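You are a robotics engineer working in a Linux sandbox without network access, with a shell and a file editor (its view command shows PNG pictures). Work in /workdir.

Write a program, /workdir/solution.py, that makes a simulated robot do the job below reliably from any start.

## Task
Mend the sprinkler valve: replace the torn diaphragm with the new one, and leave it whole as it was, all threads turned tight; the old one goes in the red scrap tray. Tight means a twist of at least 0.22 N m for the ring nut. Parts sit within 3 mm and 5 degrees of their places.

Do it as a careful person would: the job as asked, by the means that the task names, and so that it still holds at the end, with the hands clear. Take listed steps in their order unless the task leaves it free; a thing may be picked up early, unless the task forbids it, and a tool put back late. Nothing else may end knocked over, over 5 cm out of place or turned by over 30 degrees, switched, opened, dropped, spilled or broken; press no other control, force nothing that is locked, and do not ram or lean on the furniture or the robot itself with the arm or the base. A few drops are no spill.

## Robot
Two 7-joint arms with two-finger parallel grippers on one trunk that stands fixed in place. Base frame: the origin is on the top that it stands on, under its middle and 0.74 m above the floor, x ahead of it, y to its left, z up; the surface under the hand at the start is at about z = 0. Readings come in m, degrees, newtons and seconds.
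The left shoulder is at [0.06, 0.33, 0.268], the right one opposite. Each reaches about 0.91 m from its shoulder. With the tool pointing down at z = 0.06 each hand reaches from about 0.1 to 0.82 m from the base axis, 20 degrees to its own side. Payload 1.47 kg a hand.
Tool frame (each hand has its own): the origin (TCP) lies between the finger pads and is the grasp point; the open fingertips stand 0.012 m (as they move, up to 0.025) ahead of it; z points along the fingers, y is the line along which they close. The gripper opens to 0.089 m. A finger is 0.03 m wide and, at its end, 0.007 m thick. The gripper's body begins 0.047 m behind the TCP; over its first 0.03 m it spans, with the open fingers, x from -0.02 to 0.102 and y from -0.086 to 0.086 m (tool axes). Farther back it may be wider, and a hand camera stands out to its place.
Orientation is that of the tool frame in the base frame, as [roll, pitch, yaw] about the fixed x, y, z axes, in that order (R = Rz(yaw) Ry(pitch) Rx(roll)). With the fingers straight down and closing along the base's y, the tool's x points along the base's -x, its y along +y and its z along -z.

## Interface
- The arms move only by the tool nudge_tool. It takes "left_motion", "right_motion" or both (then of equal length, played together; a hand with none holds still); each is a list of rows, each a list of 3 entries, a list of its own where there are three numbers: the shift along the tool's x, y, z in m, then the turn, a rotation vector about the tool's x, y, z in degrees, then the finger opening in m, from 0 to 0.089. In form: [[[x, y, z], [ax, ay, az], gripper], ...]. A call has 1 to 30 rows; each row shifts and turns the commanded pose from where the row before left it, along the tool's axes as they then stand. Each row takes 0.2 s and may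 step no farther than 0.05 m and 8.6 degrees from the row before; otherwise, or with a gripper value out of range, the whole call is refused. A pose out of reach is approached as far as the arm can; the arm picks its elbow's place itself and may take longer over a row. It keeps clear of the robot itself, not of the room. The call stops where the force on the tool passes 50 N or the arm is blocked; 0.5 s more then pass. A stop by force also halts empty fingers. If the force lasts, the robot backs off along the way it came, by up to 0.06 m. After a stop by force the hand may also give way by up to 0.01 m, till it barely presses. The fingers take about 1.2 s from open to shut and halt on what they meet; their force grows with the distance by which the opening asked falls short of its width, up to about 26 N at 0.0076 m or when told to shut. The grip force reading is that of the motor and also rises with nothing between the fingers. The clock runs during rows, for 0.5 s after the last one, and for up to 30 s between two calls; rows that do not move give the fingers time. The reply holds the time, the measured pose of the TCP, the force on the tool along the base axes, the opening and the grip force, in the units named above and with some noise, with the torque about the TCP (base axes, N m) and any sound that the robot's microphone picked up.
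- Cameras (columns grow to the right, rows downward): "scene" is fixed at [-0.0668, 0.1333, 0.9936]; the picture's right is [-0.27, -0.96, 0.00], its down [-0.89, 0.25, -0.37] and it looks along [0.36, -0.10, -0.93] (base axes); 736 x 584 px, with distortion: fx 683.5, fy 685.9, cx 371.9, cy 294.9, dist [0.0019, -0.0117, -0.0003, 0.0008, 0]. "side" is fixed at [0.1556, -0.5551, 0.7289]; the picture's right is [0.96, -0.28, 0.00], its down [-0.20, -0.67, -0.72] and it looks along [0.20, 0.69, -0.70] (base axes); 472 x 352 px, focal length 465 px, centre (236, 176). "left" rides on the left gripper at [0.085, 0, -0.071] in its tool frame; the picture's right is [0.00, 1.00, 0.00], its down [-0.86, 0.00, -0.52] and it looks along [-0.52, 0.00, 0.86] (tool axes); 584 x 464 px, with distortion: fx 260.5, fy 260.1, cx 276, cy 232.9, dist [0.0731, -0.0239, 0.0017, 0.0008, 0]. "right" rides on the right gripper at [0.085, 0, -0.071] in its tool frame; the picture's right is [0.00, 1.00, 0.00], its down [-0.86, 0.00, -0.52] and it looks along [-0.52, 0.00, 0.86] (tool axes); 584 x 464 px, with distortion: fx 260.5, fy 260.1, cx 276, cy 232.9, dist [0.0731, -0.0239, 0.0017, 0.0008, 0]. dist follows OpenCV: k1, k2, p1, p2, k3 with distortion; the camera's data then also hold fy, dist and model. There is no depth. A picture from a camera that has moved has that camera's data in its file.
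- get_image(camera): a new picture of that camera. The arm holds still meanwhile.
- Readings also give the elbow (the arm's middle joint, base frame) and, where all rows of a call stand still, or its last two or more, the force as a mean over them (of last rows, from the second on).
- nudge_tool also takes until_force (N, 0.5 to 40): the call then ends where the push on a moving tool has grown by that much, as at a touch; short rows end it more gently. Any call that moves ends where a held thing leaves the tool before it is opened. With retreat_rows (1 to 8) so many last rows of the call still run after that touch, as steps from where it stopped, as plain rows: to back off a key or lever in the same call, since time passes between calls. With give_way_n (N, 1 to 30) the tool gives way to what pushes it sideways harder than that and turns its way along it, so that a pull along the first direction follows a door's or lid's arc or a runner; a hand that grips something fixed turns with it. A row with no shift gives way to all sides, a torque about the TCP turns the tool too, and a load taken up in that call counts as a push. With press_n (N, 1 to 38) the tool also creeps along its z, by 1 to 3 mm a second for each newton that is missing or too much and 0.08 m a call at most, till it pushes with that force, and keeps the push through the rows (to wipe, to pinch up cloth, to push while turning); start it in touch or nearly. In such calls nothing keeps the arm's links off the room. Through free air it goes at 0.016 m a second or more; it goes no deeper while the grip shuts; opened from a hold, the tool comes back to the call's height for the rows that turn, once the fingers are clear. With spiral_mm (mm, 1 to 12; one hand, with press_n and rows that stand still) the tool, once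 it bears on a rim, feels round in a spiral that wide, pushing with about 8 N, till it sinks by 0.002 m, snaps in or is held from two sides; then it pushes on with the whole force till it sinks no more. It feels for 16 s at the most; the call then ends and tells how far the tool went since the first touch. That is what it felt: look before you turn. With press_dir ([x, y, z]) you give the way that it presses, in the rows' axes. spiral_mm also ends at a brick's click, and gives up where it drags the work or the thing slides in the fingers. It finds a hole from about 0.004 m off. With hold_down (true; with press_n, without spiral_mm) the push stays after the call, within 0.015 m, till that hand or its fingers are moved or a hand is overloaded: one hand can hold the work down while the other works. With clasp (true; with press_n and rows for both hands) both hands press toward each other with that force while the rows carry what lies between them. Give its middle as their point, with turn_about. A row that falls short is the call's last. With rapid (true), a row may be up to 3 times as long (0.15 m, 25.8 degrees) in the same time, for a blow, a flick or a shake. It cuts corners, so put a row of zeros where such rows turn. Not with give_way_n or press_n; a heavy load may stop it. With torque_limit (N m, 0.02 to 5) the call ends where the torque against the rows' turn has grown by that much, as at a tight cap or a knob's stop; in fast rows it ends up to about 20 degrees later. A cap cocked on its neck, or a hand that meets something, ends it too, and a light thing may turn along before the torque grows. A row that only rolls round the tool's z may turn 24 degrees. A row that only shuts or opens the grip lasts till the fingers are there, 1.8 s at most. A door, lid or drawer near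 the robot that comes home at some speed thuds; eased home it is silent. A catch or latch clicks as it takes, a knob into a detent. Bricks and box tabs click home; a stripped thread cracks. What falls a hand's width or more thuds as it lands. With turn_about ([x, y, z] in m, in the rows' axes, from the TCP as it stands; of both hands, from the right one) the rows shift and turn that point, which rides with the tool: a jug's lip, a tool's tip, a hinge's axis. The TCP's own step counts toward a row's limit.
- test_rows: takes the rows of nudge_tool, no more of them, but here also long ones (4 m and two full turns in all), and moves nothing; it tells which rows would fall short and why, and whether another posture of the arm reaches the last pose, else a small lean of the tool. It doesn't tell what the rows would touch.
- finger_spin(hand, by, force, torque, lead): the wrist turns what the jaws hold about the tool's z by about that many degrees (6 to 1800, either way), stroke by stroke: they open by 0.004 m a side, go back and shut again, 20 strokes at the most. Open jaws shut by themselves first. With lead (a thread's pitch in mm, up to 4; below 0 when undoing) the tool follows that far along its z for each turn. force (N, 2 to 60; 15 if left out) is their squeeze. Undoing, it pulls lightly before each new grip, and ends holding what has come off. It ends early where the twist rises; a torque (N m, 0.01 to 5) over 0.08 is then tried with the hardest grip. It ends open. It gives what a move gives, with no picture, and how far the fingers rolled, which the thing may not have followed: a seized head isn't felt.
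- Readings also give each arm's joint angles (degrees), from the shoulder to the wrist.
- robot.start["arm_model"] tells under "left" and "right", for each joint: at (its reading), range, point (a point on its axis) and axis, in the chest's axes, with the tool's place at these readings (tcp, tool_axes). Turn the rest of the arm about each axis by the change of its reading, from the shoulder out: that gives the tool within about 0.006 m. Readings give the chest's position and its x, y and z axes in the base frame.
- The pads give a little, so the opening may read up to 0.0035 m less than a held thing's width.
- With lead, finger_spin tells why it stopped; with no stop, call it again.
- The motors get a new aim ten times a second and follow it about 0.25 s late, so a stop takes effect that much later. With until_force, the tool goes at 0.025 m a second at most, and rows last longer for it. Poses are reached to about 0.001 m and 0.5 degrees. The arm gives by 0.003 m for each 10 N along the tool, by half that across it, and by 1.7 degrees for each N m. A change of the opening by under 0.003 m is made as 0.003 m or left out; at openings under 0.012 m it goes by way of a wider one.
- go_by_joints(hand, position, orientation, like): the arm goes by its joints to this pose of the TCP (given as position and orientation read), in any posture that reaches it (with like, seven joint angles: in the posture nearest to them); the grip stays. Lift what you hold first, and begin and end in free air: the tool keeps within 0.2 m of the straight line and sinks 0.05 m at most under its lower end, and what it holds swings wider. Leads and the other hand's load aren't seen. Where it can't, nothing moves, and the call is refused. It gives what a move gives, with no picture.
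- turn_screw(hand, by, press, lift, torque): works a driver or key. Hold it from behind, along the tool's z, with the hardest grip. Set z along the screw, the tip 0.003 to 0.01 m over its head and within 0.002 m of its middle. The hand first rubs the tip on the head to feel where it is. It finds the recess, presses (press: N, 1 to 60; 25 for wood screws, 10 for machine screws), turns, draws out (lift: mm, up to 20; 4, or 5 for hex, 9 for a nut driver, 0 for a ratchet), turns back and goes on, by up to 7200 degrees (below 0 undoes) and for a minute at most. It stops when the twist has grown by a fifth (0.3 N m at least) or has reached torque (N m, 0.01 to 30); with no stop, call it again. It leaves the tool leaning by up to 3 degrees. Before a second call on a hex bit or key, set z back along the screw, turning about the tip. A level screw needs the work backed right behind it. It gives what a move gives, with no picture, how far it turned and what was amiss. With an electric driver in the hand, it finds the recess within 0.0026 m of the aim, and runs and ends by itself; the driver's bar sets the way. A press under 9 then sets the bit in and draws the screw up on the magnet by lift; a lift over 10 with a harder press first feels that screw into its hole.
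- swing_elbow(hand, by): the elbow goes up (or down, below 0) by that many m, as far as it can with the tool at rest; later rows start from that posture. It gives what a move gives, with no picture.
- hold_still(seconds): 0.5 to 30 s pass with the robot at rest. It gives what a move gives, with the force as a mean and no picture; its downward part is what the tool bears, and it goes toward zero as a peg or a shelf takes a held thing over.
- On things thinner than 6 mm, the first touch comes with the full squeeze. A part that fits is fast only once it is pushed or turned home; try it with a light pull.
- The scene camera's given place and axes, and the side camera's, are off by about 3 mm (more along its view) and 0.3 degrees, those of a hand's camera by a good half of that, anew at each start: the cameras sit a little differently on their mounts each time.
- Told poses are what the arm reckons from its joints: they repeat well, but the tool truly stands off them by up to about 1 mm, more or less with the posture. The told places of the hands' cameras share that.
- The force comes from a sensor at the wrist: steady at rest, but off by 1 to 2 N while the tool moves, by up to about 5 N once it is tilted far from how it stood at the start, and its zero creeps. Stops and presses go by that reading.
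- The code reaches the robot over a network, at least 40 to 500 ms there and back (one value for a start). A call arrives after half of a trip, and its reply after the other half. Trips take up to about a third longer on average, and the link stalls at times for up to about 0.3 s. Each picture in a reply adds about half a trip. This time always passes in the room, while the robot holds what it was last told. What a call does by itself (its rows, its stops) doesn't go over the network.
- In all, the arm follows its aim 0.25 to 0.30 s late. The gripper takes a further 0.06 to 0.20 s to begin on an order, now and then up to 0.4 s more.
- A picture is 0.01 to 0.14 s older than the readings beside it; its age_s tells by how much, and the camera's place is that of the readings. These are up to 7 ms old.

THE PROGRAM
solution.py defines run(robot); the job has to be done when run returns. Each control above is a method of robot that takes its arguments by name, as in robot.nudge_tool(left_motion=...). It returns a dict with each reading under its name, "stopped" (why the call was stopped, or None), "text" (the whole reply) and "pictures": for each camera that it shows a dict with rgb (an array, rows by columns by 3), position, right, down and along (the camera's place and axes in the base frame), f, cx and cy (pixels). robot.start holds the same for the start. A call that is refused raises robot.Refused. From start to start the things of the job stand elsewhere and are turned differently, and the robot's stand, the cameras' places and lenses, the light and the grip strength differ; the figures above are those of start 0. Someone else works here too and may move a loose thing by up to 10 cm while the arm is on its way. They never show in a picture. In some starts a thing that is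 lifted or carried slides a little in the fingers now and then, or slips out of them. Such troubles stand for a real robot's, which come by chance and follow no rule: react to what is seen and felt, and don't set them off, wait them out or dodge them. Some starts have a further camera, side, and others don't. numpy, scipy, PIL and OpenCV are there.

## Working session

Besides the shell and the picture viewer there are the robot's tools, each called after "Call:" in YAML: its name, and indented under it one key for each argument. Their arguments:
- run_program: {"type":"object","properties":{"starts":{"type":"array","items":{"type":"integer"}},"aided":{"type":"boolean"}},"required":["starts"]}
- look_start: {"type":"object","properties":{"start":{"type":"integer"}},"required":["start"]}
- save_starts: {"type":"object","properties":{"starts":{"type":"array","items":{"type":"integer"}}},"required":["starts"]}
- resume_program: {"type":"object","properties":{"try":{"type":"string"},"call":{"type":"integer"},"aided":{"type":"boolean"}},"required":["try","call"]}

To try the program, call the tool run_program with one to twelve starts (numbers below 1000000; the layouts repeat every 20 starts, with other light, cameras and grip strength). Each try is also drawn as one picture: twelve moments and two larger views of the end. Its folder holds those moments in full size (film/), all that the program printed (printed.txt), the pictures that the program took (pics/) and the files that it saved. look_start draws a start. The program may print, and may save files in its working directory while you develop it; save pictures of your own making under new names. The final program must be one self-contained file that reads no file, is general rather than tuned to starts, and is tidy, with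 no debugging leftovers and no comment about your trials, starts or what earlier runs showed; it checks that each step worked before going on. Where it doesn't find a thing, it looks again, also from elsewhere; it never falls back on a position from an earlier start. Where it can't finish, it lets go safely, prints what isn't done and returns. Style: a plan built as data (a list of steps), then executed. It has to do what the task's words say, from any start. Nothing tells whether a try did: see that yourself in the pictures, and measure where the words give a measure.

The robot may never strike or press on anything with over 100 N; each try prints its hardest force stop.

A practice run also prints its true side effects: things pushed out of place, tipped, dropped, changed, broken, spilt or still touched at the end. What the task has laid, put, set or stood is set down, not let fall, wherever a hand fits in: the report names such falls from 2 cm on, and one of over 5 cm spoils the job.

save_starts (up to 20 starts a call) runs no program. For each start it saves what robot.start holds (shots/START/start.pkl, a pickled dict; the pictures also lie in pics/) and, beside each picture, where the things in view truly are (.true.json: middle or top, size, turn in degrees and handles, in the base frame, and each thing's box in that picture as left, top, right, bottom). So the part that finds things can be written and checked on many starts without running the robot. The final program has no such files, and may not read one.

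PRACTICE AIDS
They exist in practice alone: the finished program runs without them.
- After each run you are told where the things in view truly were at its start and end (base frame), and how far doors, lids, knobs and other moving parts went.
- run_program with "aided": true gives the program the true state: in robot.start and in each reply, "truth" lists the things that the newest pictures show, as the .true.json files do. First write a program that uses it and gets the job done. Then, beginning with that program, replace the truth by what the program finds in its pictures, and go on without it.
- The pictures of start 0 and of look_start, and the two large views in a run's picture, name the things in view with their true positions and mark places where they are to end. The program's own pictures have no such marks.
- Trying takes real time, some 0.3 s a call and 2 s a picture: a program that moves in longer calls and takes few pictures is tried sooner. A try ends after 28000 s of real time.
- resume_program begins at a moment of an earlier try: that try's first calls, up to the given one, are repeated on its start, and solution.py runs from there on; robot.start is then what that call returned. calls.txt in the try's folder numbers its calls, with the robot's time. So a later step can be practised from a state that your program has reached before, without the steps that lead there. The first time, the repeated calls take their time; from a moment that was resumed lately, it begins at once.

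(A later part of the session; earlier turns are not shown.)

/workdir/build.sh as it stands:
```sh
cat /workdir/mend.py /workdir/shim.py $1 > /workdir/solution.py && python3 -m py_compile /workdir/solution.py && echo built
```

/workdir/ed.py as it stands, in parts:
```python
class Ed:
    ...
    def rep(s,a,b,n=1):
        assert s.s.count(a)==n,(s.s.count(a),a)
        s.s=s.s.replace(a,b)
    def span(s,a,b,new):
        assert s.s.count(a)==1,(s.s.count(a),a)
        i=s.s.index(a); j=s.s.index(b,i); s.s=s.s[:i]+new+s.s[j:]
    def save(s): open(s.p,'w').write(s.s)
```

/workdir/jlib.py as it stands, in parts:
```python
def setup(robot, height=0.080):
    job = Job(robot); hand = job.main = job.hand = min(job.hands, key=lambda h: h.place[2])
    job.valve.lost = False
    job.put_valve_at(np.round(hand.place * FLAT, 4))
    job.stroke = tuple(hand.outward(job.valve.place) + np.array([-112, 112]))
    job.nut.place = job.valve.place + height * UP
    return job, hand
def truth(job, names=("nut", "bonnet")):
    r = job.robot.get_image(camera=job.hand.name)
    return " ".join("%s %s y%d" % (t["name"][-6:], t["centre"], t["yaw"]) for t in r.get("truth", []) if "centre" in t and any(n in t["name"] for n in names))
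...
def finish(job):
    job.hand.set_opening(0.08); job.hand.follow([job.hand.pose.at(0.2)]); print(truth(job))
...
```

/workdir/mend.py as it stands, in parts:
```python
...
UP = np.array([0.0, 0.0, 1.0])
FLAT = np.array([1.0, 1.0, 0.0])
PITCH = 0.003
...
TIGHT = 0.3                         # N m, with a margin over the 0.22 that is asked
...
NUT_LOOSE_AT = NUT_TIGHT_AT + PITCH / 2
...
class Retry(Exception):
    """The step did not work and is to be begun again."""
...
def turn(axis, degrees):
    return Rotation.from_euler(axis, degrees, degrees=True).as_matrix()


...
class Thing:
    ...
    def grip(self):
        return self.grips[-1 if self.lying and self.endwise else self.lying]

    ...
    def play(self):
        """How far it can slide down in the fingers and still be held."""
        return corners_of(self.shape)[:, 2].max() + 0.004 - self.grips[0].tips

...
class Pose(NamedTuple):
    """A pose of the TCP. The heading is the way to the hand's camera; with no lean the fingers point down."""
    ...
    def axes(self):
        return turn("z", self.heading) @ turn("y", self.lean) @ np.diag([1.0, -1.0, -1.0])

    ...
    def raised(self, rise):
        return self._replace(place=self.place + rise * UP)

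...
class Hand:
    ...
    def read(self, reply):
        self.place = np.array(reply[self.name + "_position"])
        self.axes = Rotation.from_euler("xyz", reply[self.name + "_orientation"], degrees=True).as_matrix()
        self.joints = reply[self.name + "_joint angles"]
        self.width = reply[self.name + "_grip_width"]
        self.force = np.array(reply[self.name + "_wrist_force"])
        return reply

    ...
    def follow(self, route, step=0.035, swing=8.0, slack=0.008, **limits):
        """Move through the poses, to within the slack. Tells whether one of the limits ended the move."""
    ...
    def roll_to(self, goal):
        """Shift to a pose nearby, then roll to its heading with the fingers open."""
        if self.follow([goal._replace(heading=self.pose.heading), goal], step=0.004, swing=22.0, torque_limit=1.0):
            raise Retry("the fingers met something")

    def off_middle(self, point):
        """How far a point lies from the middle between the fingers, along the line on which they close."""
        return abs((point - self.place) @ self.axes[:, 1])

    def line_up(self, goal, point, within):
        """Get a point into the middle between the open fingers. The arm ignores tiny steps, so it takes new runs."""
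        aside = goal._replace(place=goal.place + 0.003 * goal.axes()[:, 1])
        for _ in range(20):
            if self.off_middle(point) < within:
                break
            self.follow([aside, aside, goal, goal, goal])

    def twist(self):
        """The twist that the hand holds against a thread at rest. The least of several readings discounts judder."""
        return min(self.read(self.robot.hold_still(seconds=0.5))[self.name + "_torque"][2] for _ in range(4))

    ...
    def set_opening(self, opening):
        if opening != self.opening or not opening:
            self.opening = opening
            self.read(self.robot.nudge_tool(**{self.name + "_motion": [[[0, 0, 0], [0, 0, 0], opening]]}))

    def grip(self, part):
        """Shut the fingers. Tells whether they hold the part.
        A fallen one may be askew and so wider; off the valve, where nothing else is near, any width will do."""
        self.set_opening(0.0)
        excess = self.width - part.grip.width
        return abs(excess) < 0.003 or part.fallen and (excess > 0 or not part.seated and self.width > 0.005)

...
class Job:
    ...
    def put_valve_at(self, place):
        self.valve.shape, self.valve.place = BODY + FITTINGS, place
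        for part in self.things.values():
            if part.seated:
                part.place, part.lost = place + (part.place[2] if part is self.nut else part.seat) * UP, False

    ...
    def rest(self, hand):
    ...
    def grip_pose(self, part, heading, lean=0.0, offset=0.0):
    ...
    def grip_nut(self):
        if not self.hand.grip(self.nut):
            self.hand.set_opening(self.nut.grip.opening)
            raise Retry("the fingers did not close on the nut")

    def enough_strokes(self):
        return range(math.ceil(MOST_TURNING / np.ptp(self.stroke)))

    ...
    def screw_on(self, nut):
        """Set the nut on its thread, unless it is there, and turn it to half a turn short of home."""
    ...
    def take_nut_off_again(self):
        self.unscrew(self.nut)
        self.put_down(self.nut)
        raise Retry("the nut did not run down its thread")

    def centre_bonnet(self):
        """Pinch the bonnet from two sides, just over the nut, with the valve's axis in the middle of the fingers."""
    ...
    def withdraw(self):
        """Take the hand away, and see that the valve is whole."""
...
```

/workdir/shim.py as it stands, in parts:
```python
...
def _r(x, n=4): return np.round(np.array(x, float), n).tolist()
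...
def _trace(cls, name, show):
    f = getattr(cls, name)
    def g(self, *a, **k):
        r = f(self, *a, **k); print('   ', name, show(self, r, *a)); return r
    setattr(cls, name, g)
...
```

```bash
cd /workdir; for r in 068_start264 068_start248 068_start258 086_start248 074_start248 091_start248 090_start264; do [ -f runs/$r/printed.txt ] && { echo "== $r"; cut -c1-900 runs/$r/printed.txt | head -40; }; done; ls runs | grep -E '^06[0-9]'
```

```text
== 068_start248
[0.2298, 0.0707, 0.125] [179.9, 0.1, 55.3] 0.0587 ng nut [0.23, 0.07, 0.108] y-50 t0 [0.098, 0.118]
   ! ["stopped in row 11 (left hand): the force on the tool changed by as much as was asked; the commanded pose now lies on the row's line, as far along as the tool got"]
[0.2301, 0.0704, 0.1064] [-0.1, 0.1, 0.6] ng nut [0.23, 0.07, 0.089] y-50 t0 [0.08, 0.099]
ng nut [0.23, 0.07, 0.089] y-50 t0 [0.08, 0.099]
ng nut [0.23, 0.07, 0.082] y166 t0 [0.073, 0.092]
870:0.03~0.00/0.01 F3  876:0.11~0.00/0.00 F3  882:0.19~0.00/0.00 F3  888:0.27~0.01/0.01 F3  894:0.35~0.01/0.01 F3  900:0.36~0.01/0.01 F3  906:0.59~0.01/0.05 F2
bonnet [0.23, 0.07, 0.107] y-90 t0 [0.075, 0.138] ng nut [0.23, 0.07, 0.082] y130 t0 [0.072, 0.091]
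== 086_start248
bonnet [0.337, 0.259, 0.032] y-90 ng nut [0.23, 0.07, 0.089] y-50
820:0.04~0.01/0.02  840:0.03~0.00/0.01  860:0.03~0.00/0.01  870:0.04~0.00/0.01  880:0.12~0.04/0.08  890:0.26~0.03/0.03  895:0.32~0.02/0.01  900:0.34~0.03/0.01  905:0.51~0.02/0.01
bonnet [0.337, 0.259, 0.032] y-90 ng nut [0.23, 0.07, 0.082] y130
bonnet [0.337, 0.259, 0.032] y-90 ng nut [0.23, 0.07, 0.082] y130
== 074_start248
bonnet [0.23, 0.07, 0.107] y-91 t0 [0.075, 0.138] ng nut [0.23, 0.07, 0.089] y-50 t0 [0.08, 0.099]
0:-0.01~0.00/0.01 F-0
0:-0.00~0.00/0.01 F0
8:0.02~0.00/0.01 F-0  24:0.01~0.00/0.01 F0  49:-0.01~0.02/0.01 F-0  74:0.01~0.03/0.05 F2  99:-0.04~0.01/0.07 F1  124:0.01~0.01/0.01 F3  149:0.01~0.02/0.01 F3  174:0.03~0.00/0.02 F3  199:-0.01~0.00/0.01 F3  224:0.03~0.00/0.01 F3
bonnet [0.23, 0.07, 0.107] y-91 t0 [0.075, 0.138] ng nut [0.23, 0.07, 0.088] y86 t0 [0.078, 0.097]
232:0.03~0.00/0.01 F0  248:-0.01~0.00/0.02 F0  273:-0.02~0.00/0.01 F-0  298:0.04~0.00/0.01 F3  323:0.04~0.00/0.01 F2  348:0.01~0.01/0.07 F3  373:0.03~0.00/0.01 F3  398:0.03~0.00/0.01 F2  423:0.01~0.01/0.01 F2  448:0.02~0.00/0.01 F5
bonnet [0.23, 0.07, 0.107] y-91 t0 [0.075, 0.138] ng nut [0.23, 0.07, 0.086] y-138 t0 [0.076, 0.095]
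456:0.01~0.00/0.01 F-0  472:0.03~0.00/0.01 F3  497:0.03~0.00/0.01 F3  522:-0.02~0.03/0.03 F2  547:-0.04~0.01/0.16 F2  572:-0.04~0.04/0.05 F3  597:-0.04~0.01/0.03 F3  622:-0.05~0.02/0.02 F3  647:0.00~0.01/0.15 F2  672:0.02~0.01/0.03 F3
bonnet [0.23, 0.07, 0.107] y-91 t0 [0.075, 0.138] ng nut [0.23, 0.07, 0.084] y-2 t0 [0.074, 0.093]
680:0.04~0.01/0.15 F4  696:0.04~0.02/0.38 F-1  721:-0.04~0.03/0.09 F0  746:0.02~0.03/0.07 F-0  771:0.01~0.03/0.19 F1  796:-0.01~0.04/0.22 F2  821:0.04~0.01/0.15 F0  846:-0.00~0.03/0.51 F3  871:0.01~0.01/0.28 F8  896:-0.02~0.01/0.03 F2
bonnet [0.23, 0.07, 0.107] y-91 t0 [0.075, 0.138] ng nut [0.23, 0.07, 0.082] y136 t0 [0.072, 0.092]
904:-0.02~0.04/0.52 F1  912:0.09~0.09/0.36 F0  920:0.88~0.04/0.02 F-0  928:0.58~0.10/0.24 F1  936:0.69~0.05/0.01 F-0  944:0.74~0.03/0.02 F0  952:0.74~0.03/0.02 F1  960:0.72~0.10/0.06 F1
bonnet [0.229, 0.07, 0.107] y-121 t0 [0.075, 0.138] ng nut [0.23, 0.07, 0.082] y120 t0 [0.072, 0.091]
== 091_start248
tips 0.013
898:-0.01~0.05/0.30  906:-0.03~0.03/0.28  914:-0.02~0.02/0.03  922:-0.04~0.02/0.02  930:-0.03~0.01/0.02  938:-0.02~0.01/0.02  946:-0.02~0.02/0.02  954:0.07~0.14/0.35  962:0.26~0.22/0.25  970:0.04~0.26/0.39  978:0.23~0.18/0.44  986:-0.01~0.13/0.46  994:0.07~0.13/0.46  1002:0.07~0.19/0.17
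[0.2302 0.0701 0.1065] 0.0583 bonnet [0.23, 0.07, 0.107] y-91 ng nut [0.23, 0.07, 0.082] y77
-3:-0.23~0.20/0.52  -3:-0.39~0.11/0.48  -3:0.14~0.01/0.12  -3:-0.02~0.02/0.03  -3:-0.03~0.02/0.01  -10:-0.04~0.01/0.01  -10:-0.04~0.01/0.01  -10:-0.05~0.02/0.02
bonnet [0.23, 0.07, 0.107] y-91 ng nut [0.23, 0.07, 0.082] y117
bonnet [0.23, 0.07, 0.107] y-91 ng nut [0.23, 0.07, 0.083] y-123
tips 0.01
898:-0.01~0.04/0.25  906:-0.01~0.04/0.07  914:-0.03~0.03/0.07  922:-0.01~0.04/0.02  930:0.01~0.02/0.04  938:-0.01~0.02/0.03  946:-0.00~0.03/0.05  954:-0.01~0.04/0.17  962:0.12~0.22/0.11  970:0.23~0.18/0.29  978:-0.07~0.15/0.40  986:0.17~0.13/0.28  994:0.09~0.26/0.30  1002:0.09~0.24/0.41
[0.23   0.0704 0.1024] 0.0587 bonnet [0.23, 0.07, 0.107] y-91 ng nut [0.23, 0.07, 0.082] y77
-3:0.01~0.20/0.45  -3:-0.02~0.01/0.01  -3:-0.04~0.01/0.01  -3:-0.04~0.01/0.02  -3:-0.03~0.00/0.02  -10:0.01~0.03/0.04  -10:-0.03~0.04/0.05  -10:-0.02~0.03/0.05
bonnet [0.23, 0.07, 0.107] y-91 ng nut [0.23, 0.07, 0.082] y122
bonnet [0.23, 0.07, 0.107] y-91 ng nut [0.23, 0.07, 0.083] y-118
bonnet [0.23, 0.07, 0.107] y-91 ng nut [0.23, 0.07, 0.083] y-118
== 090_start264
1.23@-5 -0.09@6 0.81@-6 -0.81@6 [230.19  70.16] n2 0.08 j-0.1/0.0 n0 0.04 j-0.0/-0.0 | 870:-0.02~0.02/0.04  880:-0.04~0.02/0.05  890:0.02~0.02/0.03  894:-0.02~0.00/0.02
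1.30@-3 -0.11@7 1.03@-6 -0.61@7 [229.98  70.14] n0 -0.09 j0.1/-0.0 n1 -0.01 j0.1/-0.0 | 870:0.05~0.00/0.03  880:-0.03~0.02/0.16  890:0.28~0.02/0.01  894:0.31~0.02/0.05
1.34@-3 -0.22@8 0.97@-6 -0.63@7 [230.03  70.11] n1 -0.08 j0.0/-0.0 n0 0.01 j-0.1/0.0 | 870:0.01~0.00/0.01  880:0.09~0.00/0.01  890:0.22~0.02/0.01  894:0.27~0.03/0.00
1.22@-3 -0.38@7 0.60@-4 -0.57@7 [230.21  70.01] n0 0.01 j-0.2/-0.1 n2 -0.07 j0.1/0.0 | 870:0.03~0.01/0.06  880:0.02~0.02/0.02  890:0.25~0.02/0.01  894:0.00~0.02/0.03
1.51@-3 -0.40@8 1.12@-6 -0.55@7 [229.91  70.09] n1 -0.09 j-0.3/-0.1 n2 -0.05 j-0.0/0.0 | 870:0.03~0.00/0.00  880:0.09~0.00/0.01  890:0.26~0.01/0.00  894:0.30~0.00/0.04
1.23@-3 -0.00@9 0.95@-6 -0.73@7 [230.07  70.18] n0 0.05 j-0.3/0.1 n0 -0.02 j0.0/0.0 | 870:0.05~0.00/0.01  880:0.09~0.01/0.01  890:0.23~0.03/0.05  894:0.20~0.04/0.03
1.34@-3 -0.46@8 1.01@-5 -0.45@7 [229.94  69.98] n1 0.06 j0.0/-0.2 n1 -0.01 j-0.0/-0.0 | 870:-0.01~0.03/0.10  880:0.00~0.00/0.01  890:0.15~0.02/0.01  894:0.26~0.04/0.02
1.34@-2 -0.25@7 1.07@-6 -0.67@7 [230.   70.1] n0 0.02 j-0.1/-0.0 n3 0.08 j-0.0/0.0 | 870:0.03~0.01/0.05  880:0.05~0.00/0.01  890:0.20~0.01/0.01  894:0.11~0.09/0.20
bonnet [0.23, 0.07, 0.107] y-87 ng nut [0.23, 0.07, 0.083] y-103
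060_start248
061_start254
062_start255
063_start248
064_start248
065_start258
066_start248
067_start248
068_start248
069_start248
```

```bash
cd /workdir; cat ed.py; cat shim.py | head -80; cat > e42.py <<'EOF'
from ed import Ed
e = Ed()
e.rep('''TIGHT = 0.3                         # N m, with a margin over the 0.22 that is asked''',
      '''TIGHT = 0.25                        # N m, with a margin over the 0.22 that is asked''')
e.rep('''        self.force = np.array(reply[self.name + "_wrist_force"])
''', '''        self.force = np.array(reply[self.name + "_wrist_force"])
        self.twist = reply[self.name + "_torque"][2]
''')
e.rep('''        return abs((point - self.place) @ self.axes[:, 1])
''', '''        return (point - self.place) @ self.axes[:, 1]
''')
e.rep('''            if self.off_middle(point) < within:
''', '''            if abs(self.off_middle(point)) < within:
''')
e.rep('''    def twist(self):
        """The twist that the hand holds against a thread at rest. The least of several readings discounts judder."""
        return min(self.read(self.robot.hold_still(seconds=0.5))[self.name + "_torque"][2] for _ in range(4))
''', '''    def middle_of_play(self, goal, point):
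        """Pinch a loose part and push it to and fro. Gives the point shifted to the middle of the part's play."""
        across, shift = goal.axes()[:, 1], 0.0
        self.set_opening(0.0)
        ends = []
        for _ in range(3):
            for side in (1, -1):
                self.follow([goal._replace(place=goal.place + (shift + side * 0.003) * across)] * 3)
                ends.append(-self.off_middle(point))
            shift = np.mean(ends[-4:])
        self.follow([goal._replace(place=goal.place + shift * across)])
        return point + shift * across

    def pinch_to(self, goal, point, opening):
        """Pinch a loose part, and again if need be, till that has left it in line with a point."""
        for _ in range(8):
            self.line_up(goal, point, 0.0001)
            self.set_opening(0.0)
            miss = abs(self.off_middle(point))
            self.set_opening(opening)
            if miss < 0.0001:
                break

    def twists(self):
        """The twist that the hand holds against a thread, read several times at rest unless it is slight."""
        twists = [self.twist]
        while twists[0] > 0.08 and len(twists) < 4:
            self.read(self.robot.hold_still(seconds=0.5))
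            twists.append(self.twist)
        return twists
''')
e.rep('''    def turn_nut(self, start, end, limit):
        """One stroke on the nut, following its thread. Tells whether the twist reached the limit."""
        hand, nut = self.hand, self.nut
        hand.set_opening(nut.grip.opening)
        hand.roll_to(self.grip_pose(nut, start))
        self.grip_nut()
        goal = self.grip_pose(nut, end).raised(PITCH * (end - start) / 360)
        limited = hand.follow([goal], torque_limit=limit)
''', '''    def regrip_nut(self, heading):
        self.hand.set_opening(self.nut.grip.opening)
        self.hand.roll_to(self.grip_pose(self.nut, heading))
        self.grip_nut()

    def turn_nut(self, angle, limit=1.5):
        """Turn the gripped nut, following its thread. Tells whether the twist reached the limit."""
        hand, nut, start = self.hand, self.nut, self.hand.pose.heading
        goal = self.grip_pose(nut, start + angle).raised(PITCH * angle / 360)
        limited = hand.follow([goal], torque_limit=limit)
''')
e.rep('''            self.turn_nut(first, last, 1.5)
            start, weight''', '''            self.regrip_nut(first)
            self.turn_nut(last - first)
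            start, weight''')
e.rep('''            if angle > 0:
                self.turn_nut(first, first + angle, 1.5)
            elif self.turn_nut(last, last + angle, 0.25) and self.hand.twist() > 0.2:
                break
''', '''            self.regrip_nut(first if angle > 0 else last)
            if self.turn_nut(angle, 1.5 if angle > 0 else TIGHT) and min(self.hand.twists()) > 0.2:
                break
''')
s = e.s if hasattr(e, 's') else None
EOF

```

```text
class Ed:
    def __init__(s,p='mend.py'): s.p=p; s.s=open(p).read()
    def rep(s,a,b,n=1):
        assert s.s.count(a)==n,(s.s.count(a),a)
        s.s=s.s.replace(a,b)
    def span(s,a,b,new):
        assert s.s.count(a)==1,(s.s.count(a),a)
        i=s.s.index(a); j=s.s.index(b,i); s.s=s.s[:i]+new+s.s[j:]
    def save(s): open(s.p,'w').write(s.s)


# ---- debug shim (not part of the final program)
_clean_run = run
def _r(x, n=4): return np.round(np.array(x, float), n).tolist()
class _Spy:
    def __init__(s, robot):
        s.robot, s.start, s.Refused, s.n, s.clock, s.pics, s.truth = robot, robot.start, robot.Refused, 0, 0, 0, {}
    def __getattr__(s, name):
        f = getattr(s.robot, name)
        def call(**k):
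            s.n += 1
            try: r = f(**k)
            except Exception as e:
                print('      #%d %s REFUSED %s' % (s.n, name, e)); raise
            s.clock = r.get('clock', s.clock)
            for t in r.get('truth', []):
                if 'centre' in t: s.truth[t['name']] = t
            if name == 'test_rows':
                if 'every row' not in r['text']: print('      #%d test %s' % (s.n, ' '.join(r['text'].split())[:170]))
            elif name == 'get_image':
                print('      #%d pic %s' % (s.n, k['camera']), [(t['name'][-8:], t['centre'], t['tilt']) for t in r.get('truth', []) if 'centre' in t and t['name'] != 'leaflet'])
            else:
                h = k.get('hand') or ('left' if 'left_motion' in k else 'right')
                rows = k.get(h + '_motion', [])
                ex = [l for l in r['text'].split('\n') if l.strip() and not l.startswith(('clock', 'left', 'right', 'chest', 'stopped', 'truth'))]
                print('      #%d t%.0f %s %dr %s p%s w%.4f F%s Tz%.2f j4,7 %s %s %s' % (s.n, s.clock, h[0], len(rows), {a: b for a, b in k.items() if 'motion' not in a} or '', r[h + '_position'], r[h + '_grip_width'], r[h + '_wrist_force'], r[h + '_torque'][2], [round(r[h + '_joint angles'][i]) for i in (3, 6)], (r['stopped'] or '')[:75], str(ex)[:300] if ex else ''))
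            return r
        return call
def _trace(cls, name, show):
    f = getattr(cls, name)
    def g(self, *a, **k):
        r = f(self, *a, **k); print('   ', name, show(self, r, *a)); return r
    setattr(cls, name, g)
def _name(job, t): return [n for n, x in job.things.items() if x is t][0]
def _setup():
    _trace(Job, 'spot', lambda s, r, t, v: (_name(s, t), r, None if t.place is None else _r(t.place)))
    _trace(Job, 'approach', lambda s, r, *a: r and (s.hand.name, _r(r.place), round(r.heading), round(r.heading - s.hand.outward(r.place)), r.lean))
    _trace(Hand, 'lower', lambda s, r, g, *a: ('gap %.1f' % (1000 * r), 'xy err', _r(1000 * (s.place - g.place)[:2], 1), 'foot', None if s.load_foot is None else _r(1000 * s.load_foot, 1)))
    _trace(Job, 'centre_on_valve', lambda s, r: (s.main.name, _r(s.valve.place), 'cam', _r(1000 * s.main.camera_shift, 1), _r(s.stroke, 0)))
    fit, search = View.fit, View.search
    def fit2(self, *a, **k):
        r = fit(self, *a, **k)
        if not getattr(self, 'busy', 0): print('    fit Q%.2f' % r[0], _r(r[1]), 'shift', _r(1000 * (r[1] - a[1]), 1))
        return r
    def search2(self, thing, *a):
        self.busy = 1; r = search(self, thing, *a); self.busy = 0
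        print('    search', thing.colour, [('%.2f' % x[0], _r(x[1], 3), _r(x[2][:, 2], 1)) for x in sorted(r, key=lambda x: -x[0])[:3]]); return r
    View.fit, View.search = fit2, search2
    do = Job.do
    def do2(self, *a):
        print('STEP', a, 'call', self.robot.n, 't', self.robot.clock)
        try: return do(self, *a)
        finally:
            if a[0] in ('centre_on_valve', 'scrap'):
                cv2.imwrite('map_%s.png' % a[0], cv2.resize(np.uint8(255 * np.sqrt(self.heights(0.0) / 0.28))[::-1, ::-1], None, fx=2, fy=2))
    Job.do = do2
def run(robot):
    import traceback, io, contextlib
    _setup()
    out = io.StringIO()
    try:
        with contextlib.redirect_stdout(out):
            try: _clean_run(_Spy(robot))
            except Exception: print('CRASH', traceback.format_exc())
    finally:
        open('trace.txt', 'w').write(out.getvalue())
        L = out.getvalue().split('\n')
        if 'CRASH' in out.getvalue(): print('\n'.join(L[-8:]))
        else: print('\n'.join(l[:150] for l in L if l and not l.startswith((' ', 'STEP'))))
```

```bash
cd /workdir; cp mend.py old_mend_084.py; python3 - <<'EOF'
s = open('e42.py').read()
s = s[:s.index("s = e.s if hasattr")]
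s = s.replace('''    def turn_nut(self, angle, limit=1.5):
        """Turn the gripped nut, following its thread. Tells whether the twist reached the limit."""''', '''    def turn_nut(self, angle, **limits):
        """Turn the gripped nut, following its thread. Tells whether a limit ended the turn."""''')
s = s.replace('''        goal = self.grip_pose(nut, start + angle).raised(PITCH * angle / 360)
        limited = hand.follow([goal], torque_limit=limit)
''', '''        limited = hand.follow([self.grip_pose(nut, start + angle).raised(PITCH * angle / 360)], **limits)
''')
s = s.replace("self.turn_nut(last - first)", "self.turn_nut(last - first, torque_limit=1.5)")
s = s.replace("self.turn_nut(angle, 1.5 if angle > 0 else TIGHT)", "self.turn_nut(angle, torque_limit=1.5 if angle > 0 else TIGHT)")
s += '''e.span("    def centre_bonnet(self):", "    def withdraw(self):", \'\'\'    def centre_bonnet(self):
        """Feel the bonnet's play from two sides, just over the nut, and pinch it to the middle of that."""
        hand, opening = self.hand, 0.046
        middle = self.valve.place + 0.098 * UP
        headings = self.stroke[0], self.stroke[0] + 90
        hand.set_opening(self.nut.grip.opening)
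        for heading in headings:
            goal = Pose(middle + 0.0215 * UP, heading)
            hand.roll_to(goal)
            middle = hand.middle_of_play(goal, middle)
            hand.set_opening(opening)
        self.put_valve_at(middle * FLAT)
        for heading in reversed(headings):
            goal = Pose(middle + 0.0215 * UP, heading)
            hand.roll_to(goal)
            hand.pinch_to(goal, middle, opening)

    def ease_nut_home(self):
        """Turn the nut on in small steps. Gives the twists that it holds after each."""
        hand, (first, last) = self.hand, self.stroke
        for _ in self.enough_strokes():
            self.regrip_nut(last)
            while hand.pose.heading > first + 12:
                self.turn_nut(-6 if hand.twist > 0.08 else -12)
                yield hand.twists()

    def tighten(self, nut):
        """Draw the nut tight. It judders and holds no twist unless the bonnet stands in the middle of its bore."""
        self.screw_on(nut)
        self.centre_bonnet()
        steady = jolts = 0
        for twists in self.ease_nut_home():
            steady = steady + 1 if min(twists) > TIGHT else 0
            jolts += max(twists) > TIGHT
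            if steady == 3:
                print(f"The nut holds a twist of {min(twists):.2f} N m.")
                return
            if jolts - steady > 4:
                raise Retry("the nut does not hold a steady twist")
        self.take_nut_off_again()

\'\'\')
e.save()
'''
open('e42.py','w').write(s)
EOF
python3 e42.py && python3 -m py_compile mend.py && diff old_mend_084.py mend.py | head -200; for s in 262 263 264 268; do grep -n "STEP ('tighten'" -A3 runs/084_start$s/trace.txt | cut -c1-200; grep "centre_on_valve (" runs/084_start$s/trace.txt; done
```

```text
39c39
< TIGHT = 0.3                         # N m, with a margin over the 0.22 that is asked
---
> TIGHT = 0.25                        # N m, with a margin over the 0.22 that is asked
503a504
>         self.twist = reply[self.name + "_torque"][2]
591c592
<         return abs((point - self.place) @ self.axes[:, 1])
---
>         return (point - self.place) @ self.axes[:, 1]
597c598
<             if self.off_middle(point) < within:
---
>             if abs(self.off_middle(point)) < within:
601,603c602,631
<     def twist(self):
<         """The twist that the hand holds against a thread at rest. The least of several readings discounts judder."""
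<         return min(self.read(self.robot.hold_still(seconds=0.5))[self.name + "_torque"][2] for _ in range(4))
---
>     def middle_of_play(self, goal, point):
>         """Pinch a loose part and push it to and fro. Gives the point shifted to the middle of the part's play."""
>         across, shift = goal.axes()[:, 1], 0.0
>         self.set_opening(0.0)
>         ends = []
>         for _ in range(3):
>             for side in (1, -1):
>                 self.follow([goal._replace(place=goal.place + (shift + side * 0.003) * across)] * 3)
>                 ends.append(-self.off_middle(point))
>             shift = np.mean(ends[-4:])
>         self.follow([goal._replace(place=goal.place + shift * across)])
>         return point + shift * across
> 
>     def pinch_to(self, goal, point, opening):
>         """Pinch a loose part, and again if need be, till that has left it in line with a point."""
>         for _ in range(8):
>             self.line_up(goal, point, 0.0001)
>             self.set_opening(0.0)
>             miss = abs(self.off_middle(point))
>             self.set_opening(opening)
>             if miss < 0.0001:
>                 break
> 
>     def twists(self):
>         """The twist that the hand holds against a thread, read several times at rest unless it is slight."""
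>         twists = [self.twist]
>         while twists[0] > 0.08 and len(twists) < 4:
>             self.read(self.robot.hold_still(seconds=0.5))
>             twists.append(self.twist)
>         return twists
1158,1162c1186,1188
<     def turn_nut(self, start, end, limit):
<         """One stroke on the nut, following its thread. Tells whether the twist reached the limit."""
<         hand, nut = self.hand, self.nut
<         hand.set_opening(nut.grip.opening)
<         hand.roll_to(self.grip_pose(nut, start))
---
>     def regrip_nut(self, heading):
>         self.hand.set_opening(self.nut.grip.opening)
>         self.hand.roll_to(self.grip_pose(self.nut, heading))
1164,1165c1190,1194
<         goal = self.grip_pose(nut, end).raised(PITCH * (end - start) / 360)
<         limited = hand.follow([goal], torque_limit=limit)
---
> 
>     def turn_nut(self, angle, **limits):
>         """Turn the gripped nut, following its thread. Tells whether a limit ended the turn."""
>         hand, nut, start = self.hand, self.nut, self.hand.pose.heading
>         limited = hand.follow([self.grip_pose(nut, start + angle).raised(PITCH * angle / 360)], **limits)
1181c1210,1211
<             self.turn_nut(first, last, 1.5)
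---
>             self.regrip_nut(first)
>             self.turn_nut(last - first, torque_limit=1.5)
1272,1274c1302,1303
<             if angle > 0:
<                 self.turn_nut(first, first + angle, 1.5)
<             elif self.turn_nut(last, last + angle, 0.25) and self.hand.twist() > 0.2:
---
>             self.regrip_nut(first if angle > 0 else last)
>             if self.turn_nut(angle, torque_limit=1.5 if angle > 0 else TIGHT) and min(self.hand.twists()) > 0.2:
1284,1290c1313,1319
<         """Pinch the bonnet from two sides, just over the nut, with the valve's axis in the middle of the fingers."""
<         hand, opening = self.hand, self.nut.grip.opening
<         hand.set_opening(opening)
<         self.feel_axis()
<         waist = self.valve.place + 0.098 * UP
<         for heading in (self.stroke[0], self.stroke[0] + 90):
<             goal = Pose(waist + 0.0215 * UP, heading)
---
>         """Feel the bonnet's play from two sides, just over the nut, and pinch it to the middle of that."""
>         hand, opening = self.hand, 0.046
>         middle = self.valve.place + 0.098 * UP
>         headings = self.stroke[0], self.stroke[0] + 90
>         hand.set_opening(self.nut.grip.opening)
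>         for heading in headings:
>             goal = Pose(middle + 0.0215 * UP, heading)
1292,1298c1321,1336
<             for _ in range(6):
<                 hand.line_up(goal, waist, 0.00012)
<                 hand.set_opening(0.0)
<                 centred = hand.off_middle(waist) < 0.00012
<                 hand.set_opening(opening)
<                 if centred:
<                     break
---
>             middle = hand.middle_of_play(goal, middle)
>             hand.set_opening(opening)
>         self.put_valve_at(middle * FLAT)
>         for heading in reversed(headings):
>             goal = Pose(middle + 0.0215 * UP, heading)
>             hand.roll_to(goal)
>             hand.pinch_to(goal, middle, opening)
> 
>     def ease_nut_home(self):
>         """Turn the nut on in small steps. Gives the twists that it holds after each."""
>         hand, (first, last) = self.hand, self.stroke
>         for _ in self.enough_strokes():
>             self.regrip_nut(last)
>             while hand.pose.heading > first + 12:
>                 self.turn_nut(-6 if hand.twist > 0.08 else -12)
>                 yield hand.twists()
1304,1311c1342,1347
<         first, last = self.stroke
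<         if not any(self.turn_nut(last, first, 0.25) for _ in self.enough_strokes()):
<             self.take_nut_off_again()
<         for _ in range(3):
<             self.turn_nut(last, last - 15, 0.6)
<             twist = self.hand.twist()
<             if twist > TIGHT:
<                 print(f"The nut holds a twist of {twist:.2f} N m.")
---
>         steady = jolts = 0
>         for twists in self.ease_nut_home():
>             steady = steady + 1 if min(twists) > TIGHT else 0
>             jolts += max(twists) > TIGHT
>             if steady == 3:
>                 print(f"The nut holds a twist of {min(twists):.2f} N m.")
1313c1349,1351
<         raise Retry("the nut does not hold a steady twist")
---
>             if jolts - steady > 4:
>                 raise Retry("the nut does not hold a steady twist")
>         self.take_nut_off_again()
280:STEP ('tighten', 'ring nut') call 216 t 399.8
281-      #217 t401 l 1r  p[0.3807, 0.1199, 0.0996] w0.0747 F[0.1, -0.2, 0.8] Tz0.00 j4,7 [145, 1]  
282-      #218 t403 l 3r {'torque_limit': 1.0} p[0.3809, 0.1193, 0.0995] w0.0747 F[-0.1, 0.3, 0.3] Tz0.01 j4,7 [145, -25]  
283-      #219 t403 l 1r {'until_force': 6} p[0.381, 0.1194, 0.0996] w0.0747 F[0.1, 0.4, 0.5] Tz0.00 j4,7 [145, -25]  
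    centre_on_valve ('left', [0.3807, 0.12, 0.0], 'cam', [0.1, -0.7, 0.0], [-145.0, 79.0])
396:STEP ('tighten', 'ring nut') call 331 t 403.0
397-      #332 t404 l 1r  p[0.2303, 0.1197, 0.0992] w0.0752 F[0.2, 0.4, 0.1] Tz0.01 j4,7 [166, -4]  
398-      #333 t406 l 3r {'torque_limit': 1.0} p[0.2306, 0.1198, 0.0992] w0.0752 F[0.2, 0.6, 0.2] Tz0.00 j4,7 [166, -28]  
399-      #334 t406 l 1r {'until_force': 6} p[0.2305, 0.1198, 0.0993] w0.0752 F[0.4, 0.7, 0.1] Tz0.01 j4,7 [166, -28]  
    centre_on_valve ('left', [0.2302, 0.1199, 0.0], 'cam', [0.2, -0.3, 0.0], [-163.0, 61.0])
240:STEP ('tighten', 'ring nut') call 184 t 380.1
241-      #185 t381 l 1r  p[0.2306, 0.0696, 0.0996] w0.0747 F[-0.3, -0.1, -0.1] Tz0.00 j4,7 [159, -5]  
242-      #186 t383 l 3r {'torque_limit': 1.0} p[0.2308, 0.0699, 0.0996] w0.0747 F[-0.3, -0.1, 0.0] Tz0.00 j4,7 [159, -29]  
243-      #187 t384 l 1r {'until_force': 6} p[0.2308, 0.07, 0.0996] w0.0747 F[-0.3, 0.0, 0.0] Tz0.00 j4,7 [159, -29]  
    centre_on_valve ('left', [0.23, 0.0703, 0.0], 'cam', [-3.3, 0.5, 0.0], [-168.0, 56.0])
302:STEP ('tighten', 'ring nut') call 230 t 469.1
303-      #231 t471 l 1r  p[0.2295, 0.0704, 0.0996] w0.0748 F[0.2, 0.4, 0.0] Tz-0.01 j4,7 [159, -5]  
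304-      #232 t472 l 3r {'torque_limit': 1.0} p[0.2293, 0.0701, 0.0996] w0.0748 F[0.3, 0.3, 0.0] Tz0.00 j4,7 [159, -29]  
305-      #233 t473 l 1r {'until_force': 6} p[0.2294, 0.0702, 0.0997] w0.0748 F[0.1, 0.3, -0.2] Tz0.00 j4,7 [159, -29]  
    centre_on_valve ('left', [0.2297, 0.0703, 0.0], 'cam', [1.8, -0.3, 0.0], [-169.0, 55.0])
```

```bash
cd /workdir; cat > body.py <<'EOF'
def run(robot):
    job, hand = setup(robot, NUT_LOOSE_AT)
    ease = job.ease_nut_home
    def logged():
        out = []
        try:
            for t in ease():
                out.append("%.2f" % t[0] if len(t) == 1 else "[%.2f %.2f]" % (min(t), max(t))); yield t
        finally:
            print("  ", np.round(1000 * job.valve.place[:2], 2), " ".join(out))
    job.ease_nut_home = logged
    for cycle in range(6):
        try:
            job.tighten(job.nut)
        except Retry as e:
            print("FAIL", e)
        print("  ", truth(job))
    finish(job)
EOF
cat mend.py jlib.py body.py > solution.py
```

```text
(no output)
```

Call:
resume_program:
  try: "084_start264"
  call: 184
  aided: true

```text
start 264: the program ran to its end; ended at 1026 s after 456 calls; force stops 0; side effects: none; picture: runs/092_start264/film.png
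truly, at the start (base frame, m): new diaphragm middle [0.143, 0.032, 0.014], turned -53.0 degrees; valve bonnet middle [0.23, 0.07, 0.107], turned -90.0 degrees; ring nut middle [0.23, 0.07, 0.082], turned -90.0 degrees; red scrap tray top [0.171, -0.208, 0.004], turned 108.0 degrees; leaflet middle [0.451, -0.006, 0.133], turned -108.0 degrees; red scrap tray middle [0.171, -0.208, 0.013], turned 108.0 degrees
truly, at the end (base frame, m): valve bonnet middle [0.23, 0.07, 0.107], turned -88.0 degrees; ring nut middle [0.23, 0.07, 0.082], turned 130.0 degrees; torn diaphragm middle [0.171, -0.208, 0.018], turned -89.0 degrees; red scrap tray top [0.171, -0.209, 0.004], turned 108.0 degrees; leaflet middle [0.451, -0.006, 0.133], turned -108.0 degrees; red scrap tray middle [0.171, -0.209, 0.013], turned 108.0 degrees
The nut holds a twist of 0.41 N m.
   [229.95  70.14] 0.03 0.02 0.03 0.03 0.04 0.02 0.04 [0.08 0.12] [0.21 0.28] [0.31 0.37] [0.39 0.47] [0.41 0.50]
   bonnet [0.23, 0.07, 0.107] y-90 ng nut [0.23, 0.07, 0.082] y130
The nut holds a twist of 0.54 N m.
   [230.05  70.11] 0.01 0.04 0.03 0.04 0.02 0.02 0.02 0.03 [0.08 0.12] [0.23 0.35] [0.28 0.38] [0.59 0.64] [0.54 0.59]
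   bonnet [0.23, 0.07, 0.107] y-90 ng nut [0.23, 0.07, 0.082] y130
The nut holds a twist of 0.50 N m.
   [230.02  70.12] 0.06 0.03 0.03 0.05 0.03 0.02 0.03 0.01 0.04 [0.17 0.19] [0.24 0.28] [0.27 0.37] [0.27 0.39] [0.50 0.63]
   bonnet [0.23, 0.07, 0.107] y-90 ng nut [0.23, 0.07, 0.082] y130
The nut holds a twist of 0.62 N m.
   [230.01  70.14] 0.05 0.05 -0.02 0.04 0.03 0.01 0.01 -0.03 0.03 [0.06 0.09] [0.22 0.24] [0.21 0.27] [0.30 0.40] [0.48 0.53] [0.62 0.64]
   bonnet [0.23, 0.07, 0.107] y-89 ng nut [0.23, 0.07, 0.082] y130
The nut holds a twist of 0.34 N m.
   [230.    70.13] 0.04 0.03 0.04 0.05 0.02 0.07 0.06 0.06 0.05 0.02 [0.01 0.12] [0.23 0.32] [0.30 0.39] [0.25 0.40] [0.56 0.63] [0.61 0.64] [0.34 0.41]
   bonnet [0.23, 0.07, 0.107] y-89 ng nut [0.23, 0.07, 0.082] y130
The nut holds a twist of 0.59 N m.
   [230.03  70.21] 0.05 0.05 0.05 0.06 0.05 0.05 0.06 0.05 0.05 0.05 0.05 0.06 [0.13 0.15] [0.15 0.21] [0.28 0.34] [0.34 0.39] [0.59 0.70]
   bonnet [0.23, 0.07, 0.107] y-88 ng nut [0.23, 0.07, 0.082] y130
bonnet [0.23, 0.07, 0.107] y-88 ng nut [0.23, 0.07, 0.082] y130
```

```bash
cd /workdir; cat > twtrace.py <<'EOF'
_trace(Hand, 'twists', lambda s, r: 'TWIST %s' % r)
_trace(Hand, 'middle_of_play', lambda s, r, *a: _r(1000 * r, 2))
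_trace(Hand, 'line_up', lambda s, r, g, p, w: '%.2f' % (1000 * s.off_middle(p)))
_trace(Job, 'turn_nut', lambda s, r, a: (round(a), r, round(1000 * s.nut.place[2], 2)))
EOF
sh build.sh twtrace.py
```

```text
built
```

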